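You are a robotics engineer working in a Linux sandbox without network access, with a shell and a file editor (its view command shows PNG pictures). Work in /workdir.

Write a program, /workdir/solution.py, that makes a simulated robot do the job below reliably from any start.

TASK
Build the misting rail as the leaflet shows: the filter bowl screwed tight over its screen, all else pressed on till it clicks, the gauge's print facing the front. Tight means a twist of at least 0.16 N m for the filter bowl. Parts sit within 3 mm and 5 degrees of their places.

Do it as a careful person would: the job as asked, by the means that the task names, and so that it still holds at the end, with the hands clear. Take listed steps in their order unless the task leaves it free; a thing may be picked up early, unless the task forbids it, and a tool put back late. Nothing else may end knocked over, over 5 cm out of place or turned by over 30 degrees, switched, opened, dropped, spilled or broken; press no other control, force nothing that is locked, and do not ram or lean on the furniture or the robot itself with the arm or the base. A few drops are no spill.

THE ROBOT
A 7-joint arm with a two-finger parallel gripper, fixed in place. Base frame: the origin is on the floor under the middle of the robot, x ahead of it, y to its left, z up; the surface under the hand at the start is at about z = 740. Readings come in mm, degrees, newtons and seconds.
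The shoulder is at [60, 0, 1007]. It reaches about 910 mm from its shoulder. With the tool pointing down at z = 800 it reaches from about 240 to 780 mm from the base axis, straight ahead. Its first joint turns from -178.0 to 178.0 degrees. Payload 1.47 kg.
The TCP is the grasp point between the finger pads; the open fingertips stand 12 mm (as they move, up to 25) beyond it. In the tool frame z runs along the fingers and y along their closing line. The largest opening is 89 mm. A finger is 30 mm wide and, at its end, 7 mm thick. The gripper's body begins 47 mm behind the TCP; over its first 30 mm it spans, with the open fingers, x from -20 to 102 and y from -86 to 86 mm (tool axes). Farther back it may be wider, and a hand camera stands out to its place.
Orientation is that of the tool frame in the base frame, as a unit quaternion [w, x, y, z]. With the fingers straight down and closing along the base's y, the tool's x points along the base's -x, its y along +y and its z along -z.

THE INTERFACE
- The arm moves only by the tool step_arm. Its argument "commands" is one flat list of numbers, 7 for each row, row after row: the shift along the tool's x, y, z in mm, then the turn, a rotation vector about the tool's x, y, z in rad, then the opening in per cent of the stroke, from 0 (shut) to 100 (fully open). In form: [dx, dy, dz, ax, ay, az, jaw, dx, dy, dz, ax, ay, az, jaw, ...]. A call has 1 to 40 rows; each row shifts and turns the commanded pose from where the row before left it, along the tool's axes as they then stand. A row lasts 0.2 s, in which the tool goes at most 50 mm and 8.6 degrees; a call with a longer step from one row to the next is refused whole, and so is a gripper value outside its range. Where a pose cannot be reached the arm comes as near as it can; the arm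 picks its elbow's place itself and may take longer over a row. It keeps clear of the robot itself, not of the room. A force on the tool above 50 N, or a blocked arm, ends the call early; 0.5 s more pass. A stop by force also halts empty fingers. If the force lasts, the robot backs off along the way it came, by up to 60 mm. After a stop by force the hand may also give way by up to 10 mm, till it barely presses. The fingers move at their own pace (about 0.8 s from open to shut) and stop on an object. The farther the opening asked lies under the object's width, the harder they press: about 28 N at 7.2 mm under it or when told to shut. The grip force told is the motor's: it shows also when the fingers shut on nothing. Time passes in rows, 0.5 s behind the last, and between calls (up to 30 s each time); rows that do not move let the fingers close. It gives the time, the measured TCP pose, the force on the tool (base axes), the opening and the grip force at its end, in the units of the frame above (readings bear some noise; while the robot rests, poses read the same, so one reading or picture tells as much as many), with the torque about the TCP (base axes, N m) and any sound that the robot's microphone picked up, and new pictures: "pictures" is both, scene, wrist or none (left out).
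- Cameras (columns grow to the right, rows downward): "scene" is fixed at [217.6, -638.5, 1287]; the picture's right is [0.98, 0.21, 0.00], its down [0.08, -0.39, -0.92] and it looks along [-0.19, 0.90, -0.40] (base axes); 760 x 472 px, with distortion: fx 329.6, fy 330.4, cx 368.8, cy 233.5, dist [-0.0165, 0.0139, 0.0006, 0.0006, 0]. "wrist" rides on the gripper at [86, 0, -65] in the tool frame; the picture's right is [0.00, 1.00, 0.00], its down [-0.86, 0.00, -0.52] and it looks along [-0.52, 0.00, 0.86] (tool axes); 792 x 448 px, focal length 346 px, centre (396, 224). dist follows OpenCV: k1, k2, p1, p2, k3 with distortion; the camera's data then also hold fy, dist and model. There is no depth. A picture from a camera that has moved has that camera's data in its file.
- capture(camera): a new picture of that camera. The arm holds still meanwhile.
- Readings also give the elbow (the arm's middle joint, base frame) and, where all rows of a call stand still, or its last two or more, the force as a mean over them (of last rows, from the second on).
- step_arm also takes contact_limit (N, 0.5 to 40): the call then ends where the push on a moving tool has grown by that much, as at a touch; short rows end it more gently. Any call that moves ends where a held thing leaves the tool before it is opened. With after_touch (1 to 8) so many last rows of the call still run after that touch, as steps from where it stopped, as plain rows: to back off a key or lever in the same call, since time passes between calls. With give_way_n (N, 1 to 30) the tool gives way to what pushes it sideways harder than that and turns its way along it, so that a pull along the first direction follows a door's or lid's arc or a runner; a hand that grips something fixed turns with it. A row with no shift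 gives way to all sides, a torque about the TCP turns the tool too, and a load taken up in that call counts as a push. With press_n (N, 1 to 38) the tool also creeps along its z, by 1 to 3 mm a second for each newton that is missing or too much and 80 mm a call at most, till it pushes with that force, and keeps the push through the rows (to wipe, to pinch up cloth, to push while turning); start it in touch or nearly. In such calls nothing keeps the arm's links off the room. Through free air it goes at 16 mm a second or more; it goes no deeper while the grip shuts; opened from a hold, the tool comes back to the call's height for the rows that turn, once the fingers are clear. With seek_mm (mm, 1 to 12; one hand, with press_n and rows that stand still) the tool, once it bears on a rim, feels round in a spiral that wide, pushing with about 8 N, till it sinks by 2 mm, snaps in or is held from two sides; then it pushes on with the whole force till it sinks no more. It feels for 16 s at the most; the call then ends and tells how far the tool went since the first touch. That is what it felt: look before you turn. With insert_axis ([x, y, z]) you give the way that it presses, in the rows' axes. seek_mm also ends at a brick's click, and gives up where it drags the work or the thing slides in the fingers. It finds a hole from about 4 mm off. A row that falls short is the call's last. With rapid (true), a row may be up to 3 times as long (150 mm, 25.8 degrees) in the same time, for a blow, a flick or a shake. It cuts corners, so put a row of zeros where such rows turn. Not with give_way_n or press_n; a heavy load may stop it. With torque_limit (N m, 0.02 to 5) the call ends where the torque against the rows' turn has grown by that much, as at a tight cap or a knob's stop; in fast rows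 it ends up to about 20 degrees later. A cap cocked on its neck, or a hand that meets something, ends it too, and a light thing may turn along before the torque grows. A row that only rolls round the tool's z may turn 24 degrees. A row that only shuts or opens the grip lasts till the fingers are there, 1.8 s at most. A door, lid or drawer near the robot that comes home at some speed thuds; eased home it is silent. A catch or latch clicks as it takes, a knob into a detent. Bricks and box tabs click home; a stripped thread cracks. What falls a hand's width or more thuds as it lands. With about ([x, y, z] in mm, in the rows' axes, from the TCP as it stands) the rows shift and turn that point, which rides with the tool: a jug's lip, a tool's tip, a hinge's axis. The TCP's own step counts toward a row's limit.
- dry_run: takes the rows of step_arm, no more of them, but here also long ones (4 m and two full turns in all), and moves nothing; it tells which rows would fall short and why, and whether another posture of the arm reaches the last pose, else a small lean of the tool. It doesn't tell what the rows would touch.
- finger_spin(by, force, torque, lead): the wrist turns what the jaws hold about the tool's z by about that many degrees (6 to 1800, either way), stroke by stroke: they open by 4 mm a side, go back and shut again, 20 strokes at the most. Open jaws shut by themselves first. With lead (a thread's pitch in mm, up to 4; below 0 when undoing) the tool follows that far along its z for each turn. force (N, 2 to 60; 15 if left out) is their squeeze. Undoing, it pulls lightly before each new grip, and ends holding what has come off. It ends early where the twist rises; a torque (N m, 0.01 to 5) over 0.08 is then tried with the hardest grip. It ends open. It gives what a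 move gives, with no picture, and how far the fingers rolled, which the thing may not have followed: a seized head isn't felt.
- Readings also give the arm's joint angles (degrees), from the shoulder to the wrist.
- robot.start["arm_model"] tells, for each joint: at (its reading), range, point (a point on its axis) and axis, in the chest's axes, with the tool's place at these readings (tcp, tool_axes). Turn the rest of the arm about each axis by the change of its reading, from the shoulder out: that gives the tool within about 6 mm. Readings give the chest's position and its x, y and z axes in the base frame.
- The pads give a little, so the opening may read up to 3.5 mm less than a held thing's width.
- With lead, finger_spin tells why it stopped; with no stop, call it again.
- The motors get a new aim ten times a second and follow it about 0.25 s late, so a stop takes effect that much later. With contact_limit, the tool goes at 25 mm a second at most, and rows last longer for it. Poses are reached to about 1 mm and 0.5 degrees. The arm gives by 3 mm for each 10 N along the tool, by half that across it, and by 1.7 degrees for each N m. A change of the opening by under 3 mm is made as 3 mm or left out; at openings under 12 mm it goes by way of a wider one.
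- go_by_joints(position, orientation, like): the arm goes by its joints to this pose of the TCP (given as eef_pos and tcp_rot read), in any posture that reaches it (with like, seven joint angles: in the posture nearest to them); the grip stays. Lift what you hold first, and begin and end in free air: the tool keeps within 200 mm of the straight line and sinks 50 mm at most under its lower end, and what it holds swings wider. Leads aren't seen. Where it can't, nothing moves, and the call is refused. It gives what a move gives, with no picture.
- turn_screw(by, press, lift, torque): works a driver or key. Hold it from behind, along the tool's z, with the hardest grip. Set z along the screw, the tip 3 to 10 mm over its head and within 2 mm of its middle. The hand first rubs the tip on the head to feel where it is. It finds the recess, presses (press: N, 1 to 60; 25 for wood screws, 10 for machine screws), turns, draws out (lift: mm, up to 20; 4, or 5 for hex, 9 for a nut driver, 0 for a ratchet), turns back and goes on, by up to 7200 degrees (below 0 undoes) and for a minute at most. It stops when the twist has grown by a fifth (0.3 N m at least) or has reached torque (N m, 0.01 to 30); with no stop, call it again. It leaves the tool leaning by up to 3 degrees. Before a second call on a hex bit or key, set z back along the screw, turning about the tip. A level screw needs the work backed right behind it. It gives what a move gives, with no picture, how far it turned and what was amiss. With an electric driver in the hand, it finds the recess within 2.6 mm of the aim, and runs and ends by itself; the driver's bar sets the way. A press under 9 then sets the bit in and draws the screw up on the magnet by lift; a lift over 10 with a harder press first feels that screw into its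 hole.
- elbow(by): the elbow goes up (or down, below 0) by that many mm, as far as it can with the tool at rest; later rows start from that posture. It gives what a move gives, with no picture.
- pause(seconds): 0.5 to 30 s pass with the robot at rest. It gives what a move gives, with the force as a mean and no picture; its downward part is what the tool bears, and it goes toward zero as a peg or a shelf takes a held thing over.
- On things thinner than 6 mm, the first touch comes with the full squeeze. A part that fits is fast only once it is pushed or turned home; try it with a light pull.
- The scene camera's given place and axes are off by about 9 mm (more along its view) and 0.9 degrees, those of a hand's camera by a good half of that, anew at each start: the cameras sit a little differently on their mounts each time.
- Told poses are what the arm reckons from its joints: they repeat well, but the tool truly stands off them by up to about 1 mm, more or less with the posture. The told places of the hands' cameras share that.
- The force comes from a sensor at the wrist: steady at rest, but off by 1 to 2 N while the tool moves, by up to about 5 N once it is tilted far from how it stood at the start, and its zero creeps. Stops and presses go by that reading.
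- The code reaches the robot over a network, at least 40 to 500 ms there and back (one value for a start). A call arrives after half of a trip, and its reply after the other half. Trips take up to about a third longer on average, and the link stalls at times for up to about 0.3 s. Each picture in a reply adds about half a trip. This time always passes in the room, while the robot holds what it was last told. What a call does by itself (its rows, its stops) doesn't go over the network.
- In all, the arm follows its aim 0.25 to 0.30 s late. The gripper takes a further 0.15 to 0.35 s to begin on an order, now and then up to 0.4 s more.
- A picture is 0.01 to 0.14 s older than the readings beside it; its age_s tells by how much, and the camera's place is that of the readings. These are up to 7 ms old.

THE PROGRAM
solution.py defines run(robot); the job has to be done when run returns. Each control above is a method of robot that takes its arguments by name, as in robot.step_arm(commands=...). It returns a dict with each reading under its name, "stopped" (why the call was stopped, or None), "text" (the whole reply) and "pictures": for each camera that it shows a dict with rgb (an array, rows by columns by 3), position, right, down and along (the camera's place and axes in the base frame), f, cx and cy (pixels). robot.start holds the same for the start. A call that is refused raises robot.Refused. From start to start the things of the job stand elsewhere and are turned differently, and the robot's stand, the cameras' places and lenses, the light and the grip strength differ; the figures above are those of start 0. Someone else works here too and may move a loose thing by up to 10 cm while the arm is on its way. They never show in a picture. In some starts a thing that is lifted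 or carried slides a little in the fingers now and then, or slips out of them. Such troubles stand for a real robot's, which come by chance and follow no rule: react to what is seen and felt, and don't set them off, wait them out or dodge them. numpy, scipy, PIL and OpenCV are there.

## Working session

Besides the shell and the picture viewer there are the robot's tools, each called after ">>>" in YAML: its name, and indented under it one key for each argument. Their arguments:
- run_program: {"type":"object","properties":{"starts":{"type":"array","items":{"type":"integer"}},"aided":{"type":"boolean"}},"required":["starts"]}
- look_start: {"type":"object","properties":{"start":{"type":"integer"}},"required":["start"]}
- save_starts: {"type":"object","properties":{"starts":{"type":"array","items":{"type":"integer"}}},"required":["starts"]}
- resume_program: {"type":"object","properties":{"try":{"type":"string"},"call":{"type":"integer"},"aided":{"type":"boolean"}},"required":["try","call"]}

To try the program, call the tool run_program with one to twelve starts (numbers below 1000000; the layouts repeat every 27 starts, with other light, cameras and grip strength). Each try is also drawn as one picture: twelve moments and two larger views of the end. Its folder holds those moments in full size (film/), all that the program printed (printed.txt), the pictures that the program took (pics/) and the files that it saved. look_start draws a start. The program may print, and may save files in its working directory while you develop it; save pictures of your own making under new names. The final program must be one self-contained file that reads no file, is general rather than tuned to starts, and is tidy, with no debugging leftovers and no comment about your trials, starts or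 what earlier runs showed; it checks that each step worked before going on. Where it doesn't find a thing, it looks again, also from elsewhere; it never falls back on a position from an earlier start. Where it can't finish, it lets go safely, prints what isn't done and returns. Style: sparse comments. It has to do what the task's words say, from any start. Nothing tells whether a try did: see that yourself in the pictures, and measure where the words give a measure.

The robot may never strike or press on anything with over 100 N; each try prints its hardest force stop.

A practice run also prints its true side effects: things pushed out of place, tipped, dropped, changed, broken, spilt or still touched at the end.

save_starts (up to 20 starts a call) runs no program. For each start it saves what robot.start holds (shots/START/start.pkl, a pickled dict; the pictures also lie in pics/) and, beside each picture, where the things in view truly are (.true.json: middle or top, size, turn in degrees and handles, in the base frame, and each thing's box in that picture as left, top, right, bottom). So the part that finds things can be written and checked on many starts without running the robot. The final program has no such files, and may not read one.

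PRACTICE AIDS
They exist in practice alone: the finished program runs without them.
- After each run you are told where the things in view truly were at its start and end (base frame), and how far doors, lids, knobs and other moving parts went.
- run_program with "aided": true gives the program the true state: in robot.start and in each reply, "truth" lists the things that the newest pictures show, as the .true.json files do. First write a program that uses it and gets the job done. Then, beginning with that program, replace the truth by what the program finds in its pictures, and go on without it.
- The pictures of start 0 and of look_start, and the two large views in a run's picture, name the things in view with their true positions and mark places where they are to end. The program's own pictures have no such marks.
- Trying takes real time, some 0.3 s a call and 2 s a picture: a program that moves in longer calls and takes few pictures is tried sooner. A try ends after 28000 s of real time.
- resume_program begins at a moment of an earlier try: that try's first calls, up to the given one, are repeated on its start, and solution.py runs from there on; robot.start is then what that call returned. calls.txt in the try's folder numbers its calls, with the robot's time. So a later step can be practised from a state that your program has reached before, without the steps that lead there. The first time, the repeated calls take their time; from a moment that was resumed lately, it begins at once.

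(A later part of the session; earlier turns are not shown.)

```bash
cd /workdir && ls && wc -l src/*.py && cat src/7_job.py
```

```text
bak
dev
pics
runs
shots
solution.py
src
start0
sv
   299 src/1_shapes.py
   294 src/2_vision.py
   406 src/3_finding.py
   283 src/4_arm.py
   119 src/5_grasps.py
   239 src/6_bench.py
   624 src/7_job.py
  2264 total


TIGHT, PITCH = 0.22, 2.0
SECTORS = ((-10, 110), (-25, 112))
# Where to feel for a pin: across the fingers' closing line, and along it.
PROBES = np.array([(0, 0), (2.5, 0), (-2.5, 0), (0, 2.2), (0, -2.2), (5, 0), (-5, 0),
                   (2.5, 2.2), (-2.5, -2.2), (2.5, -2.2), (-2.5, 2.2), (7.5, 0), (-7.5, 0)])


class Job:
    def __init__(self, robot):
        self.arm = Arm(robot)
        self.kin = self.arm.kin
        self.bench = Bench(self.kin)
        self.last_seen, self.setbacks = None, 0
        self.rail_in_doubt = self.dial_square = False

    # Looking

    def sweep(self, first, last):
        """Pictures of a sector of the bench, from above and then looking outwards."""
        stops = [(yaw, 490, 1190, 31) for yaw in np.arange(first, last + 1, 30.0)]
        stops += [(yaw, 560, 1250, 56) for yaw in np.arange(last - 8, first - 1, -16.0)]
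        views = []
        for yaw, radius, height, lean in stops:
            rot = tool_frame(yaw, lean)
            pos = [*self.kin.shoulder[:2], height] + radius * heading(yaw) - rot @ CAMERA_AT
            with contextlib.suppress(Trouble):
                self.arm.travel(self.kin.solve(pos[None], rot[None])[0][0], self.bench.solids())
                views.append(self.arm.look())
        return views

    def look_at(self, targets, distance, solids):
        """A picture of each target, steeply from above and each from another side."""
        views = []
        for target in targets:
            joints, cost, rots, sights = self.arm.viewpoints(target, distance, solids)
            cost = cost + 20 * np.maximum(sights[:, 2] + 0.85, 0) + norm(joints - self.arm.joints) / 300
            cost += sum(2 * np.maximum(rots[:, :, 1] @ view.tool_rot[:, 1] + 0.3, 0) for view in views)
            for goal in joints[cost.argsort()[:4]]:
                with contextlib.suppress(Trouble):
                    self.arm.travel(goal, solids)
                    views.append(self.arm.look())
                    break
        return views

    def survey(self):
        arm, bench, views, close = self.arm, self.bench, [], []
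        low_things = column(BENCH * UP, 2000, 125)
        arm.open_to(STROKE)
        for sector, stations in zip(SECTORS, ((1, 4, 2), (3, 0, 5))):
            views += self.sweep(*sector)
            arm.camera.balance(views)
            bench.leaflets = find_leaflets(views)
            if rough := find_rail(views, bench.leaflets):
                close += self.look_at([rough.stations[i].foot for i in stations], 260, bench.leaflets + [low_things])
                bench.rail = align_rail(close, rough, rough.stations, 28, calibrate=True) if close else None
            if bench.rail:
                break
        else:
            raise Trouble('the manifold was not found')
        bench.leaflets = find_leaflets(views) or bench.leaflets
        if strip := find_strip(views, bench.blocks()):
            close += self.look_at(np.array(strip.pegs[::3]) + 50 * UP, 290, bench.leaflets + [low_things])
        bench.adopt(bench.candidates(views + close, bench.rail.origin, 750))
        bench.chart(views + close)
        close += self.look_at([bench.rail.stations[i].foot for i in (5, 0, 3)], 165, bench.solids())
        bench.rail = align_rail(close, bench.rail, bench.rail.stations, 5, calibrate=True) or bench.rail
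        if bench.missing():
            views += close + self.sweep(*SECTORS[1])
            bench.adopt(bench.candidates(views, bench.rail.origin, 750))
            bench.chart(views)

    def locate_rail(self):
        """Finds the manifold near where it was; while it is bare, it may have been moved farther."""
        bench = self.bench
        for distance, reach, anew in ((200, 10, False), (300, 20, False), (260, 20, True)):
            if anew and not bench.done:
                bench.rail = find_rail(self.sweep(*SECTORS[1]), bench.leaflets) or bench.rail
            marks = [bench.mark(station) for station in range(len(STATIONS))]
            views = self.look_at([marks[1].middle, marks[4].middle], distance, bench.solids())
            rail = align_rail(views, bench.rail, marks, reach) if views else None
            # Bare spigots look alike, so the head has to fit too.
            if rail and (bench.done or rate(views, rail.stations[0]) > 0.25):
                bench.rail, self.rail_in_doubt = rail, False
                return
        raise Trouble('the manifold is not where it was')

    def examine(self, part, merit):
        """A closer look at what may be a lost part; gives its merit and its pose."""
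        bench, height = self.bench, max(SHAPES[kind].length for kind in self.bench.missing()) + PEG_FOOT - BENCH
        spot = np.array([*part.middle[:2], RAIL_TOP if part.lowest > RAIL_TOP - 1 else BENCH])
        views = self.look_at([part.middle] * 3, 140 + height, bench.solids() + [column(spot, 100, height)])
        if len(views) < 2:
            return merit, part
        poses = [part, *rests(part.kind, spot, unusual=True)]
        merit, seen = best_rest(views, poses, 20, bench.fixed() + bench.loose, anyhow=True)
        return merit - bench.doubt(part) / 2, seen

    def follow_up(self, views, centre, radius, spots=None):
        """Examines the likeliest places where the views may show a lost part."""
        bench = self.bench
        for merit, part in bench.candidates(views, centre, radius, unusual=True, spots=spots)[:4]:
            if merit > 0.24 and bench.wants(merit, part):
                bench.adopt([self.examine(part, merit)], least=max(0.42 - 0.02 * self.setbacks, 0.34))
                if bench.wants(0.0, part):
                    bench.doubted.append(part)

    def search(self, kind):
        """Looks for a part that is lost, first near where it was last and then everywhere."""
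        bench = self.bench
        if kind in bench.missing() and self.last_seen is not None:
            self.make_room(STROKE)
            centre = np.array([*self.last_seen[:2], BENCH])
            views = self.look_at([centre] * 3, 330, bench.solids() + [column(centre, 160, 125)])
            self.follow_up(views, centre, 260)
            if kind in bench.missing():
                self.follow_up(views, centre, 140, bench.all_spots(centre))
        for sector in SECTORS:
            if kind in bench.missing():
                self.make_room(STROKE)
                self.follow_up(self.sweep(*sector), bench.rail.origin, 900)

    def find(self, kind):
        """The loose part of this kind that is easiest to take."""
        bench = self.bench
        parts = [part for part in bench.loose if part.kind == kind]
        if not parts:
            raise Trouble(f'the {kind} was not found')
        ways = holds(kind)
        return min(parts, key=lambda part: grasp_costs(self.kin, part, ways, bench.obstacles(part))[0].min())

    def replace(self, part, seen):
        self.bench.loose[self.bench.loose.index(part)] = seen
        return seen

    def lose(self, part, why):
        self.bench.forget([part])
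        raise Trouble(f'the {part.kind} {why}', part.middle)

    def miss(self, part, why='is not where it was seen'):
        self.bench.doubted.append(part)
        self.lose(part, why)

    def confirm(self, part, slack):
        """The part as seen from just above it, and whether that is much as expected."""
        merit, seen = sight(self.arm.look(), part, 14, self.bench.fixed())
        if merit < 0.28:
            self.miss(part)
        if part.kind == 'filter screen' and seen.axis @ part.axis < 0:
            seen = seen.nudged(0.0, 180 * UP)  # Its two ends are alike.
        near = norm(seen.middle - part.middle) < slack and norm(turn_between(seen.rot, part.rot)) < 2 * slack
        return self.replace(part, seen), near

    def inspect_gauge(self, gauge):
        views = self.look_at([gauge.middle] * 2, 170, self.bench.solids())
        merit, seen = best_rest(views, [gauge], 12, self.bench.fixed())
        if merit < 0.28:
            self.miss(gauge)
        return self.replace(gauge, read_dial(views, seen))

    def out_of_place(self):
        """Those uppermost parts on the manifold whose places a last look shows without them."""
        bench = self.bench
        views = self.look_at([bench.top(station).middle for station in (1, 4)], 280, bench.solids())
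        merits = {part: [match(view, part, 4, bench.neighbours(part))[0] for view in views]
                  for part in map(bench.top, range(len(STATIONS)))}
        return [part for part in merits if max(filter(None, merits[part]), default=1) < 0.25]

    # Handling

    def make_room(self, opening):
        """Sets the fingers' opening where they touch nothing in doing so."""
        arm = self.arm
        swept = np.vstack([hand_spheres(width) for width in np.linspace(arm.opening, opening, 4)])
        if abs(opening - arm.opening) > 1.5 and self.kin.gaps(arm.joints[None], swept, self.bench.solids())[0] < 4:
            self.rise()
        arm.open_to(opening)

    def approach(self, above, opening):
        self.make_room(opening)
        self.arm.travel(above, self.bench.solids())

    def lower(self, pos, rot, slack):
        """Goes down onto a grasp; tells whether it got there."""
        arm = self.arm
        arm.home_in(pos + 0.7 * LIFT * way_out(rot), rot)
        if arm.feel(pos):
            arm.glide(arm.pos + way_out(rot))
        return norm(arm.pos - pos) < slack

    def rise(self):
        self.arm.glide(self.arm.pos + LIFT * (UP if self.arm.held else way_out(self.arm.rot)), stride=8)

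    def take(self, part, seat, keep_off=()):
        """Picks a part up; gives its hold, and where to set it down if it cannot go to its seat yet."""
        arm, bench = self.arm, self.bench
        if seat and part.kind == 'pressure gauge' and part.axis[2] > 0.9:
            part = self.inspect_gauge(part)
        for slack in (5, 5, 7, 9, 12):
            if part not in bench.loose:
                raise Trouble(f'the {part.kind} was moved aside itself')
            plan = bench.plan(part, seat, keep_off)
            if not plan or len(keep_off) > 3:
                self.dislodge(part, keep_off)
                continue
            hold, roll, above, stop = plan
            blockers = [other for other in bench.loose if other is not part
                        and np.isinf(grasp_costs(self.kin, part, [hold], [(other, np.inf)], roll[None])[0].min())]
            if blockers:
                self.move_aside(blockers[0], [self.corridor(part, above), *keep_off])
                continue
            self.approach(above, hold.width + SPARE)
            part, as_planned = self.confirm(part, slack)
            if as_planned:
                break
        else:
            self.miss(part, 'offers no sure grasp')
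        if not self.lower(*hold.tool_pose(part, roll), slack=3.5):
            bench.balked.append((part, arm.rot))
            self.lose(part, 'does not let the fingers round it')
        arm.shut()
        narrowest = min(hold.width, part.shape.grip[0], part.shape.length) if hold.skew else hold.width
        if not narrowest - 4 < arm.opening < hold.width + 3:
            arm.open_to(hold.width + SPARE)
            self.miss(part)
        bench.loose.remove(part)
        held = part.within(arm.pos, arm.rot)
        if not hold.skew:
            held = held.nudged([0, -held.middle[1], 0], np.degrees(np.cross(held.axis, held.axis * [1, 0, 1])))
        arm.held, arm.held_width = held, narrowest
        self.rise()
        return Hold(Part(part.kind, hold.part.foot, hold.part.rot @ roll.T), hold.width), stop

    def touch(self, pos, rot):
        """Sets the fingertips on something that is expected at this pose; gives the force at rest, or None."""
        self.arm.home_in(pos + 12 * UP, rot)
        zero = self.arm.force
        return zero if self.arm.feel(pos - 7 * UP, limit=3) else None

    def clear_around(self, part, keep_off):
        """Moves aside the neighbour that most crowds the hand over a part."""
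        gaps = {other: other.distance(part.middle + 80 * UP) for other in self.bench.loose if other is not part}
        if len(keep_off) > 2 or min(gaps.values(), default=np.inf) > 130:
            self.miss(part, 'cannot be taken where it was seen')
        self.move_aside(min(gaps, key=gaps.get), [column(part.middle - 30 * UP, 90, 120), *keep_off])

    def dislodge(self, part, keep_off):
        """Drags a part that the fingers cannot get round, which then has to be found anew."""
        arm, plan = self.arm, self.bench.plan_drag(part)
        if not plan:
            return self.clear_around(part, keep_off)
        above, pose, shift = plan
        self.bench.dragged.append((part, shift))
        self.approach(above, 0.0)
        zero = self.touch(*pose)
        if zero is not None:
            arm.bear(4, zero)
            arm.send(arm.rows_to(arm.pos + shift, arm.rot, 1.3), press_n=5, give_way_n=10,
                     insert_axis=(-UP @ arm.rot).tolist())
            arm.rest()
        self.rise()
        self.lose(part, 'had to be dragged clear')

    def corridor(self, part, joints):
        """The space between a part and the wrist that reaches for it."""
        wrist = self.kin.forward(joints[None])[2][0, 5] - part.middle
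        return Block(part.middle, turn(bearing(wrist) * UP), (-50, -90, -100), (norm(wrist[:2]) + 80, 90, 200))

    def move_aside(self, part, keep_off):
        self.set_down(*self.take(part, None, keep_off))

    def carry(self, hold, goal, rolls=ROLLS):
        """Brings the held part above a goal; gives the goal as rolled to suit the hand."""
        cost, above = grasp_costs(self.kin, goal, [hold], self.bench.obstacles(), rolls)
        cost = cost[0] + norm(above[0] - self.arm.joints) / 300
        if not np.isfinite(cost.min()):
            raise Trouble(f'the {goal.kind} cannot be brought to its place')
        self.arm.travel(above[0, cost.argmin()], self.bench.solids())
        return Part(goal.kind, goal.foot, goal.rot @ rolls[cost.argmin()])

    def free_shifts(self, shifts):
        """Those of the shifts that the tool can make without coming near anything."""
        arm = self.arm
        places = arm.pos + np.vstack([share * shifts for share in (0.35, 0.7, 1)])
        joints, cost = self.kin.solve(places, np.tile(arm.rot, (len(places), 1, 1)), arm.joints)
        free = np.isfinite(cost) & (self.kin.gaps(joints, arm.spheres(), self.bench.solids()) > 4)
        return shifts[free.reshape(3, -1).all(0) | (norm(shifts) == 0)]

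    def check_held(self):
        """Notes how the part sits in the fingers; where it seems to have slid, against two backgrounds."""
        arm, view = self.arm, self.arm.look()
        seen = sight_held([view], arm.held)
        if norm(seen.foot - arm.held.foot) > 2.5 or norm(seen.axis - arm.held.axis) > 0.08:
< truncated lines 313-328 >
...    self.arm.open_to(self.arm.opening + SPARE)
        self.rise()

    def set_down(self, hold, stop):
        arm = self.arm
        stop = self.carry(hold, stop)
        if not hold.skew:
            self.check_held()
        self.aim(stop, 15)
        zero = arm.force
        arm.feel(arm.pos - 24 * UP, limit=3)
        self.bench.loose.append(resting(stop.kind, arm.held.carried(arm.pos, arm.rot).middle, stop.axis))
        self.let_go(zero)

    def put_back(self):
        """Sets down a part that is still held after a setback, from a little above if the fingers are in the way."""
        arm, bench = self.arm, self.bench
        hold, part = Hold(arm.held, arm.held_width), arm.held.carried(arm.pos, arm.rot)
        axes = (UP, *heading(np.arange(0.0, 360.0, 45.0)))
        for drop in (0, 4, 10, 20):
            stops = [resting(part.kind, spot, axis, BENCH + drop) for spot in bench.free_spots(part) for axis in axes]
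            costs = [grasp_costs(self.kin, stop, [hold], bench.obstacles())[0].min() + 4 * (stop.axis[2] < 0.5)
                     for stop in stops]
            if np.isfinite(min(costs, default=np.inf)):
                return self.set_down(hold, stops[np.argmin(costs)])
        raise Trouble(f'there is nowhere to set the {part.kind} down')

    # Fitting

    def side_views(self, view, thing, neighbours):
        """Places near the tool's own from which the held part and the neighbours hide least of a thing."""
        arm, closing = self.arm, self.arm.rot[:, 1]
        steps = np.array(list(itertools.product(range(-40, 41, 10), (-25, 0, 25))))
        held = arm.held.carried(arm.pos, arm.rot)

        def cost(shift):
            screens = [held] + [part.nudged(-shift) for part in neighbours]
            return norm(shift) / 200 + abs(shift @ closing) / 200 - outline(view, thing.nudged(-shift), screens)[2]
        shifts = self.free_shifts(steps @ np.array([np.cross(closing, UP), closing]))
        return [arm.pos + shift for shift in sorted(shifts, key=cost)]

    def sight_support(self, station):
        """Where the thing that takes the held part stands, against where it was expected."""
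        arm, support, offsets = self.arm, self.bench.mark(station), []
        view, neighbours = self.check_held(), self.bench.neighbours(support)
        if rate([view], arm.held.carried(view.tool_pos, view.tool_rot)) < 0.1:
            raise Trouble(f'the {arm.held.kind} is not where it was gripped')
        for pos in self.side_views(view, support, neighbours)[:3]:
            if norm(pos - arm.pos) > 3:
                arm.glide(pos)
                view = self.check_held()
            screens = [arm.held.carried(view.tool_pos, view.tool_rot)] + neighbours
            merit, shift = match(view, support, 6, screens)
            if merit and merit > 0.3:
                offset = settle([view], slid(view, support, shift), (3, 2, 1.5), screens).foot - support.foot
                # A large offset counts only once a second view bears it out.
                if any(norm(offset - other) < 1.5 for other in [0.0, *offsets]):
                    return offset
                offsets.append(offset)
        if not offsets and self.setbacks < 2:
            raise Trouble('the place on the manifold cannot be seen')
        return np.zeros(3)

    def offset(self, seat):
        return self.arm.held.carried(self.arm.pos, self.arm.rot).foot - seat.foot

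    def caught(self, zero):
        """Whether the held part is on a pin, which keeps it from going to either side."""
        self.arm.bear(0, zero)
        return all(self.arm.hemmed_in(side * self.arm.rot[:, 1], zero) for side in (1, -1))

    def probe(self, seat, clear, place):
        """Lowers the held part a little beside its seat; gives the force at rest and where it stops."""
        arm = self.arm
        self.aim(seat.nudged(place), clear)
        zero = arm.force
        arm.feel(arm.pos - (clear + 6) * UP, limit=3)
        arm.bear(5, zero, lambda: self.offset(seat)[2] < -7)
        return zero, self.offset(seat)

    def seat_held(self, seat, clear):
        """Lowers the held part onto its pin, feeling round for it if need be; gives the force at rest."""
        arm, closing = self.arm, self.arm.rot[:, 1]
        sitting, plainly = (7.3, 1.5) if 'bowl' in seat.kind else (4.5, 2.5)
        places, stops = list(PROBES @ np.array([np.cross(closing, UP), closing])), []
        while places:
            zero, stop = self.probe(seat, clear, places.pop(0))
            stops, height = sorted([*stops, stop], key=lambda at: at[2]), stop[2]
            if height < -7:
                break
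            if -3 < height < max(sitting, stops[-1][2] - plainly) or (height < clear - 2.5 and self.caught(zero)):
                return zero
            clear = max(clear, height + 4)
            if arm.feel(arm.pos + (clear - height) * UP, limit=6):
                # It does not lift off, so it has taken hold.
                arm.bear(5, zero)
                return zero
            # Where the part went plainly deeper than here, it may have been on the pin.
            if stops[0][2] < height - plainly:
                places.insert(0, stops.pop(0) * [1, 1, 0])
        raise Trouble(f'the {seat.kind} does not go onto its place')

    def square_dial(self, seat, zero):
        """Turns the held gauge on its pin till its print is seen to face the front."""
        arm = self.arm
        for _ in range(6):
            views = [arm.look()]
            merit, gauge = best_rest(views, [seat.nudged(height * UP) for height in range(-1, 5)], 5, [])
            if merit < 0.33:
                break
            off = turn_between(read_dial(views, gauge, roughly_known=True).rot, seat.rot)[2]
            self.dial_square = abs(off) < 4
            if abs(off) < 1.8:
                break
            arm.bear(4, zero)
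            back = turn(np.clip(off, -8, 8) * UP)
            arm.glide(gauge.foot + back @ (arm.pos - gauge.foot), back @ arm.rot)

    def press_home(self, zero, force, depth):
        """Presses till a click, by that depth at most, and then a little on; tells whether there was one."""
        arm = self.arm
        clicks, lowest = arm.clicks, arm.pos[2] - depth
        arm.bear(force, zero, lambda: arm.clicks > clicks or arm.pos[2] < lowest)
        if arm.clicks > clicks:
            lowest = arm.pos[2] - 3
            arm.bear(16, zero, lambda: (arm.force - zero)[2] > 15 or arm.pos[2] < lowest)
        return arm.clicks > clicks

    def press_on_top(self, part):
        """Presses a part home with the shut fingers."""
        arm, clicks = self.arm, self.arm.clicks
        ways = [touch_hold(part.kind, lean, -7.5 * np.sign(lean), abs(lean) / 5) for lean in (0, 15, -15, 30, -30)]
        cost, above, pose = self.bench.plan_touch(part, ways, [part.foot + part.shape.length * UP])
        if np.isinf(cost):
            return False
        self.approach(above, 0.0)
        zero = self.touch(*pose)
        if zero is not None:
            self.press_home(zero, 36, 10)
            arm.nudge(15 * UP)
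        self.rise()
        return arm.clicks > clicks

    def spin(self, **how):
        """Turns what the fingers hold; tells whether that ended at the torque asked for."""
        reply = self.arm.call('finger_spin', force=15, **how)
        self.arm.jaw = 100 * self.arm.opening / STROKE
        return 'torque asked' in str(reply['stopped'])

    def screw_tight(self, seat, zero):
        """Screws the bowl down from where it rests on its thread; tells whether it is tight and home."""
        arm = self.arm
        off_centre, arm.held = norm((arm.pos - seat.foot)[:2]), None
        if off_centre > 2.5 or norm(arm.rot[:2, 2]) > 0.04:
            arm.bear(0.5, zero)
            arm.open_to(arm.opening + 2 * SPARE)
            arm.home_in(seat.foot + 46 * UP, tool_frame(bearing(arm.rot[:, 0])))
        # A thread that binds at once is crossed.
        crossed = self.spin(by=400, torque=TIGHT, lead=PITCH)
        if crossed:
            self.spin(by=-580, lead=-PITCH)
        tight = not crossed and any(self.spin(by=700, torque=TIGHT, lead=PITCH) for _ in range(4))
        arm.open_to(seat.shape.grip[0] + SPARE)
        self.rise()
        return tight

    def fit(self, hold):
        arm, bench = self.arm, self.bench
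        kind, station, _ = STEPS[bench.done]
        seat, support = bench.seat(bench.done), bench.top(station)
        clear = support.foot[2] + support.shape.length - seat.foot[2] + 5
        raised = max(clear + 12 - LIFT, 0) * UP
        keyed = kind == 'pressure gauge'
        seat = self.carry(hold, seat.nudged(raised), ROLLS[:1] if keyed else ROLLS).nudged(-raised)
        self.rail_in_doubt = True
        seat, clicks = seat.nudged(self.sight_support(station)), arm.clicks
        zero = self.seat_held(seat, clear)
        if keyed:
            self.square_dial(seat, zero)
        if kind == 'filter bowl':
            home = self.screw_tight(seat, zero)
        elif kind == 'filter screen':
            self.press_home(zero, 9, self.offset(seat)[2] + 4)
            home = self.offset(seat)[2] < 7
            self.let_go(zero)
        else:
            home = arm.clicks > clicks or self.press_home(zero, 30, max(self.offset(seat)[2], 2) + 4)
            if not home and (arm.force - zero)[2] < 6:
                raise Trouble(f'the {kind} slid off its place')
            if keyed:
                self.square_dial(seat, zero)
            self.let_go(zero)
        bench.loose.append(seat)
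        if not home and ('filter' in kind or not self.press_on_top(seat)):
            raise Trouble(f'the {kind} did not go home')
        bench.loose.remove(seat)
        self.rail_in_doubt = False
        bench.done += 1

    def draw_rail_nearer(self):
        """Slides the manifold till the hand can stand straight over the filter head."""
        arm, bench = self.arm, self.bench
        reach = self.kin.reach_down(RAIL_TOP + 110)
        if self.kin.radius(bench.rail.stations[0].foot) < reach - 3:
            return
        self.rail_in_doubt = True
        shift, blockers, area = bench.plan_slide(reach - 12)
        for part in blockers:
            self.move_aside(part, [area])
        rail, width = bench.rail, 42.0
        hand, options = hand_spheres(width + 2 * SPARE, width), []
        others = [solid for solid in bench.solids() if solid not in rail.solids]
        for along, way, lean in itertools.product(range(-100, 121, 20), (0, 180), (0, -15, 15, -30, 30)):
            rot = tool_frame(rail.pose[2] + way, lean)
            pos = rail.origin + along * rail.rot[:, 0] - (23 - 0.25 * abs(lean)) * UP - fingertip(width) * rot[:, 2]
            poses = np.array([pos + LIFT * UP, pos, pos + shift / 2, pos + shift, pos + shift + LIFT * UP])
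            joints, cost = self.kin.solve(poses, np.tile(rot, (len(poses), 1, 1)))
            gap = clearance(*self.kin.spheres(joints, hand), others).min()
            cost = cost.max() + abs(along) / 10 + abs(lean) / 15 + crowding(gap - 4, np.inf)
            options.append((cost, joints[0], pos, rot))
        cost, above, pos, rot = min(options, key=lambda option: option[0])
        if np.isinf(cost):
            raise Trouble('the manifold cannot be gripped')
        self.approach(above, width + 2 * SPARE)
        zero = arm.force
        if not self.lower(pos, rot, slack=4):
            raise Trouble('the fingers did not get round the manifold')
        arm.shut()
        start = arm.pos
        if abs(arm.opening - width) < 6:
            for _ in range(3):
                if norm((start + shift - arm.pos)[:2]) > 3:
                    arm.glide(arm.pos + (start + shift - arm.pos) * [1, 1, 0], stride=4)
                    arm.bear(0, zero)
            bench.rail = Rail(*(rail.pose + (arm.pos - start) * [1, 1, 0]))
        arm.open_to(width + 2 * SPARE)
        self.rise()
        self.locate_rail()
        if self.kin.radius(bench.rail.stations[0].foot) > reach - 3:
            raise Trouble('the filter head is still too far')

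    def next_step(self):
        bench, kind = self.bench, STEPS[self.bench.done][0]
        if self.setbacks in (4, 7) and kind not in bench.missing():
            # Where a step keeps failing, the part may not lie as it was seen.
            bench.forget([part for part in bench.loose if part.kind == kind and part.lowest < RAIL_TOP - 1])
        if self.arm.held:
            self.put_back()
        if self.rail_in_doubt:
            self.locate_rail()
        for lost in bench.missing():
            if lost == kind or self.setbacks:
                self.search(lost)
        if bench.done == 0:
            self.draw_rail_nearer()
        for _ in range(6):
            hold, stop = self.take(self.find(kind), bench.seat(bench.done))
            if stop is None:
                return self.fit(hold)
            self.set_down(hold, stop)
        raise Trouble('no grip was found in which to fit the part')

    @contextlib.contextmanager
    def attempt(self):
        """Lets a step fail, noting why, and where a part went missing."""
        try:
            yield
        except Trouble as trouble:
            print(f'Setback: {trouble}.')
            self.last_seen = self.last_seen if trouble.place is None else trouble.place

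    def back_off(self):
        arm = self.arm
        arm.rest()
        if arm.pos[2] < RAIL_TOP + 180:
            arm.feel(arm.pos + LIFT * (UP if arm.held else way_out(arm.rot)), limit=12)

    def withdraw(self):
        """Lets go of what may still be held, and takes the hand clear."""
        arm = self.arm
        with self.attempt():
            if arm.held:
                self.put_back()
        with self.attempt():
            if arm.held:
                zero = arm.force
                arm.feel(np.array([*arm.pos[:2], BENCH]), limit=3, stride=12)
                self.let_go(zero)
        for goal in arm.raised(arm.joints)[::-1]:
            with contextlib.suppress(Trouble):
                return arm.travel(goal, self.bench.solids())

    def build(self):
        bench = self.bench
        with self.attempt():
            self.survey()
        while bench.clutter and bench.done < len(STEPS) and self.setbacks < 10:
            done = bench.done
            with self.attempt():
                self.next_step()
            self.setbacks = 0 if bench.done > done else self.setbacks + 1
            if self.setbacks:
                with self.attempt():
                    self.back_off()


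def run(robot):
    job = Job(robot)
    job.build()
    left = [f'fitting the {kind}' for kind, _, _ in STEPS[job.bench.done:]]
    left = left or [f'seeing the {part.kind} in its place' for part in job.out_of_place()]
    if not job.dial_square:
        left.append("seeing that the gauge's print faces the front")
    job.withdraw()
    print('Not done: ' + ', '.join(left) if left else 'The misting rail is built.')
```

```bash
cd /workdir && sed -n 305,332p src/7_job.py; cat src/6_bench.py
```

```text
        rot = goal.rot @ self.arm.held.rot.T
        self.arm.home_in(goal.foot + height * UP - rot @ self.arm.held.foot, rot)

    def let_go(self, zero):
        self.arm.bear(0.5, zero)
        self.arm.open_to(self.arm.opening + SPARE)
        self.rise()

    def set_down(self, hold, stop):
        arm = self.arm
        stop = self.carry(hold, stop)
        if not hold.skew:
            self.check_held()
        self.aim(stop, 15)
        zero = arm.force
        arm.feel(arm.pos - 24 * UP, limit=3)
        self.bench.loose.append(resting(stop.kind, arm.held.carried(arm.pos, arm.rot).middle, stop.axis))
        self.let_go(zero)

    def put_back(self):
        """Sets down a part that is still held after a setback, from a little above if the fingers are in the way."""
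        arm, bench = self.arm, self.bench
        hold, part = Hold(arm.held, arm.held_width), arm.held.carried(arm.pos, arm.rot)
        axes = (UP, *heading(np.arange(0.0, 360.0, 45.0)))
        for drop in (0, 4, 10, 20):
            stops = [resting(part.kind, spot, axis, BENCH + drop) for spot in bench.free_spots(part) for axis in axes]
            costs = [grasp_costs(self.kin, stop, [hold], bench.obstacles())[0].min() + 4 * (stop.axis[2] < 0.5)
                     for stop in stops]


# The leaflet's steps: the part, its station, and its height over the manifold.
STEPS = (('filter screen', 0, 8), ('filter bowl', 0, 1), ('valve wheel', 1, 0), ('pressure gauge', 2, 0),
         ('short riser', 4, 0), ('short riser', 5, 0), ('long riser', 3, 0), ('long riser', 6, 0),
         ('orange nozzle', 4, 55), ('orange nozzle', 5, 55), ('blue nozzle', 3, 95), ('blue nozzle', 6, 95))

# What it costs a plan to move another part out of the way, and to set a part down for a new grip.
MOVABLE, REGRIP = 25.0, 3.0
DRAG = 45.0


def alike(part, other):
    return part.kind == other.kind and norm(part.middle - other.middle) < 15


def unread(part):
    """The gauge goes to its seat only from where it stands with its print up."""
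    return np.inf if 'gauge' in part.kind and part.axis[2] < 0.9 else 0.0


class Bench:
    """What is known of the things on the bench, and the plans that follow from it."""

    def __init__(self, kin):
        self.kin = kin
        self.leaflets, self.rail, self.strip, self.clutter = [], None, None, None
        self.loose, self.doubted, self.balked, self.dragged, self.done = [], [], [], [], 0
        self.spots, self.border = np.zeros((0, 3)), None

    def seat(self, step):
        kind, station, height = STEPS[step]
        return Part(kind, self.rail.stations[station].foot + height * UP, self.rail.rot)

    def fitted(self):
        return [self.seat(step) for step in range(self.done)]

    def neighbours(self, thing):
        return [part for part in self.fitted() if 10 < norm((part.foot - thing.foot)[:2]) < 110]

    def top(self, station):
        """The uppermost thing at a station."""
        return [self.rail.stations[station],
                *(self.seat(step) for step in range(self.done) if STEPS[step][1] == station)][-1]

    def mark(self, station):
        """What to look for at a station."""
        top = self.top(station)
        if 'riser' not in top.kind:
            return top
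        tip = f'{top.kind} tip'
        return Part(tip, top.foot + (top.shape.length - SHAPES[tip].length) * UP, top.rot)

    def blocks(self):
        return self.leaflets + [self.rail.plate, self.rail.body, self.rail.inlet]

    def fixed(self):
        rail = self.rail.solids + self.fitted() if self.rail else []
        return self.leaflets + rail + (self.strip.solids if self.strip else [])

    def solids(self, but=None):
        return self.fixed() + [p for p in self.loose if p is not but] + ([self.clutter] if self.clutter else [])

    def obstacles(self, but=None, loose=np.inf):
        return ([(solid, np.inf) for solid in self.fixed()] + [(self.clutter, 12.0)]
                + [(part, loose) for part in self.loose if part is not but])

    def missing(self):
        kinds = [kind for kind, _, _ in STEPS[self.done:]]
        return [kind for kind in dict.fromkeys(kinds) if kinds.count(kind) > sum(p.kind == kind for p in self.loose)]

    def forget(self, parts):
        self.loose = [part for part in self.loose if part not in parts]

    def doubt(self, part):
        """What speaks against a find: it was in vain before, was there all along, or lies far from the kit."""
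        doubt = 0.06 * sum(alike(part, other) for other in self.doubted)
        doubt += 0.02 * sum(alike(part, other) for other, _ in self.balked + self.dragged)
        if self.clutter:
            doubt += 0.08 * (self.clutter.distance(part.middle) < 2) + max(-self.inland(part.middle) - 120, 0) / 1000
            doubt += 0.1 * (bearing(part.middle - self.kin.shoulder) > MAST + 12)
        return doubt

    def candidates(self, views, centre, radius, **how):
        """Pairs of a merit and a missing part that the views may show, the best first."""
        strip = find_strip(views, self.blocks()) if any('riser' in kind for kind in self.missing()) else None
        if strip and (not self.strip or max(self.strip.board.distance(np.array(strip.pegs))) > 0):
            self.strip = strip
        pegs, board = (self.strip.pegs, [self.strip.board]) if self.strip else ([], [])
        known = self.loose + self.fitted() + board
        found = find_parts(views, self.missing(), centre, radius, self.blocks(), known, pegs, **how)
        found = sorted(((merit - self.doubt(part), part) for merit, part in found), key=lambda f: -f[0])
        return [(merit, part) for i, (merit, part) in enumerate(found) if self.wants(merit, part)
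                and not any(alike(part, better) for _, better in found[:i])]

    def all_spots(self, centre):
        """Spots close together on the bench around a centre, and on top of the manifold."""
        grid = [centre + [x, y, 0] for x in range(-108, 109, 36) for y in range(-108, 109, 36)]
        return grid + [self.rail.origin + along * self.rail.rot[:, 0] for along in np.arange(-164.0, 170, 21)]

    def wants(self, merit, part):
        """Whether a find is missing and not a known part; one that is plain to see may have pushed a neighbour."""
        return part.kind in self.missing() and gap_to(part, self.loose) > (-13 if merit > 0.55 else -5)

    def adopt(self, candidates, least=0.41):
        for merit, part in candidates:
            if merit > least and self.wants(merit, part):
                self.loose.append(part)

    def chart(self, views):
        """Notes the clutter, and the bare spots among the kit's things where a part may be set down."""
        feet = np.array([part.foot[:2] for part in self.loose if 'riser' in part.kind])
        if self.strip and len(feet) == len(self.strip.pegs):
            self.strip = Strip(feet.mean(0), bearing(np.linalg.svd(feet - feet.mean(0))[2][0]))
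        self.clutter = Clutter(views, self.fixed() + self.loose)
        corners = [self.rail.plate.corners()] + [p.middle + 25 * heading(np.arange(0.0, 360, 45)) for p in self.loose]
        corners += [self.strip.board.corners()] if self.strip else []
        self.border = ConvexHull(np.vstack(corners)[:, :2]).equations
        ground = Ground(views, BENCH, self.leaflets)
        bare = (ground.merged('plain') > 0.45) & (ground.count > 0)
        for thing in self.loose + [self.rail.plate]:
            bare |= thing.distance(ground.points) < 25
        points = ground.points[::4, ::4][ndimage.distance_transform_edt(bare)[::4, ::4] * ground.CELL > 30]
        self.spots = points[self.inland(points) > 12]

    def inland(self, points):
        """How far the points lie inside the area that the kit covers."""
        return -(points[..., :2] @ self.border[:, :2].T + self.border[:, 2]).max(-1)

    def free_spots(self, part, keep_off=()):
        """A few roomy spots in easy reach, the best first."""
        spots, radius = self.spots, self.kin.radius(self.spots)
        room = np.min([solid.distance(spots + height * UP) for solid in [*self.solids(part), *keep_off]
                       for height in (5, 60)], 0)
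        merit = (np.minimum(room, 75) + np.minimum(self.inland(spots), 40) / 2 - norm(spots - part.foot) / 40
                 - np.maximum(np.abs(radius - 500) - 90, 0) / 3)
        chosen = []
        for i in np.argsort(-merit):
            if room[i] > 32 and len(chosen) < 6 and all(norm(spots[i] - spot) > 50 for spot in chosen):
                chosen.append(spots[i])
        return chosen

    def balking(self, part, ways):
        """For each hold and roll, what it costs that the fingers were stopped on much the same way before."""
        rots = np.array([hold.tool_pose(part, ROLLS)[1] for hold in ways])
        count = sum((rots * rot).sum((2, 3)) > 2.85 for other, rot in self.balked if alike(part, other))
        return np.where(count > 1, np.inf, 6.0 * count)

    def plan(self, part, seat, keep_off, far=False):
        """How to take a part to its seat, or without one just out of the way.

        Gives the hold, its roll and posture at the part, and where to set the part down for another grip;
        or None if there is no way.
        """
        ways = holds(part.kind, far)
        firmness = np.array([hold.cost for hold in ways])

        def costs(pose):
            return grasp_costs(self.kin, pose, ways, self.obstacles(part))[0]

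        source, above = grasp_costs(self.kin, part, ways, self.obstacles(part, MOVABLE))
        source += firmness[:, None] + self.balking(part, ways)
        ending = np.where([hold.skew for hold in ways], np.inf, 0.0)[:, None]
        best, stops, there = (np.full_like(source, np.inf), None), [], np.zeros((0, len(ways)))
        if seat:
            ending = costs(seat) + np.array([fitting_cost(hold) for hold in ways])[:, None]
            best = source + unread(part) + (ending if 'gauge' in part.kind else ending.min(1, keepdims=True)), None
        axes = [UP] + ([] if part.axis[2] > 0.9 else list(heading(np.arange(0.0, 360.0, 45.0))))
        for spot in self.free_spots(part, keep_off):
            if best[0].min() < source.min() + (10 if best[1] else 7):
                break
            stops += [resting(part.kind, spot, axis) for axis in axes]
            there = np.vstack([there] + [costs(stop).min(1) for stop in stops[len(there):]])
            again = REGRIP + there + firmness
            onward = (again + ending.min(1)).min(1) + [unread(stop) for stop in stops]
            for _ in range(2):
                onward = np.minimum(onward, (again[:, None] + there + onward[:, None]).min((1, 2)))
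            plans = [(source + (cost + rest)[:, None], stop) for stop, cost, rest in zip(stops, there, onward)]
            best = min([best] + plans, key=lambda plan: plan[0].min())
        total, stop = best
        if np.isinf(total.min()):
            return None if far else self.plan(part, seat, keep_off, far=True)
        way, roll = np.unravel_index(total.argmin(), total.shape)
        return ways[way], ROLLS[roll], above[way, roll], stop

    def plan_touch(self, part, ways, points, rolls=ROLLS):
        """How the shut fingertips get onto a point of the part and on to the others: cost, posture above, pose."""
        points = [Part(part.kind, point, np.eye(3)) for point in points]
        costs, postures = zip(*(grasp_costs(self.kin, point, ways, self.obstacles(part), rolls) for point in points))
        cost = np.max(costs, 0) + [[hold.cost] for hold in ways]
        way, roll = np.unravel_index(cost.argmin(), cost.shape)
        return cost.min(), postures[0][way, roll], ways[way].tool_pose(points[0], rolls[roll])

    def plan_drag(self, part):
        """How to roll a part into the open under the fingertips: posture above, pose and shift; or None.

        Their leading edge is best the lowest, so that the rest stays clear of what the part lies against.
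        """
        ways = [touch_hold(part.kind, -side * dip, side * 11, abs(dip - 20) / 5, 90 + side * 90)
                for dip in (-15, 0, 15, 25) for side in (1, -1)]
        ways += [touch_hold(part.kind, lean, x, 12, spin + about) for about in (0, 180)
                 for lean, x, spin in ((-20, 11, 90), (20, -11, 90), (35, -11, 90), (60, -15, 0))]
        spheres, options = part_spheres(part), []
        for along, yaw in itertools.product((0, -0.3, 0.3), np.arange(0.0, 360.0, 15.0)):
            line = part.middle + along * part.shape.length * part.axis + np.arange(80.0)[:, None] * UP
            top, shift = line[part.distance(line) <= 0][-1], DRAG * heading(yaw)
            cost, *plan = self.plan_touch(part, ways, [top - UP, top + shift - 3 * UP], turn(yaw * UP)[None])
            path = spheres[:, :3] + np.array([0.2, 0.4, 0.8])[:, None, None] * shift
            room = clearance(path, spheres[:, 3], self.solids(part), 25).mean()
            tried = sum(alike(part, other) and norm(shift - earlier) < 15 for other, earlier in self.dragged)
            cost += abs(self.kin.radius(top + shift) - 500) / 30 - room
            cost += 15 * (abs(along) + abs(heading(yaw) @ part.axis) + tried)
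            options.append((cost, *plan, shift))
        cost, *plan = min(options, key=lambda option: option[0])
        on_peg = part.axis[2] > 0.9 and part.lowest > BENCH + 10
        return None if np.isinf(cost) or on_peg else plan

    def plan_slide(self, reach):
        """The shift that brings the filter head within reach, and the space that the manifold sweeps."""
        rail, line = self.rail, np.arange(-160.0, 161.0, 5.0)
        shifts = np.stack([*np.meshgrid(line, line), np.zeros((len(line),) * 2)], -1).reshape(-1, 3)
        shifts = shifts[self.kin.radius(rail.stations[0].foot + shifts) < reach]
        edge = [(x, y, -30) for x in np.linspace(-167, 177, 24) for y in (-40, 40)]
        edge += [(x, y, -30) for x in (-167, 177) for y in (-20, 0, 20)] + [(-183, 0, -18)]
        edge = rail.origin + np.array(edge) @ rail.rot.T
        swept = (edge + shifts[:, None, None] * np.linspace(0.2, 1, 7)[:, None, None]).reshape(len(shifts), -1, 3)
        cost = norm(shifts) / 15 + np.maximum(self.kin.radius(rail.stations[-1].foot + shifts) - reach, 0) / 15
        cost += np.maximum(-self.inland(edge + shifts[:, None]).min(1) - 10, 0) / 3
        for solid in self.leaflets + [self.clutter] + ([self.strip.board] if self.strip else []):
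            gap = solid.distance(swept).min(1)
            cost += np.where(gap > min(8, solid.distance(edge).min()), np.maximum(20 - gap, 0) / 5, 60)
        gaps = [part.distance(swept).min(1) for part in self.loose]
        cost += sum(6.0 * (gap < 22) for gap in gaps)
        if cost.min() >= 60:
            raise Trouble('the manifold cannot be drawn nearer')
        best = cost.argmin()
        shift, plate = shifts[best] @ rail.rot, rail.plate
        area = Block(rail.origin, rail.rot, plate.low + np.minimum(shift, 0), plate.high + np.maximum(shift, 0))
        return shifts[best], [part for part, gap in zip(self.loose, gaps) if gap[best] < 22], area
```

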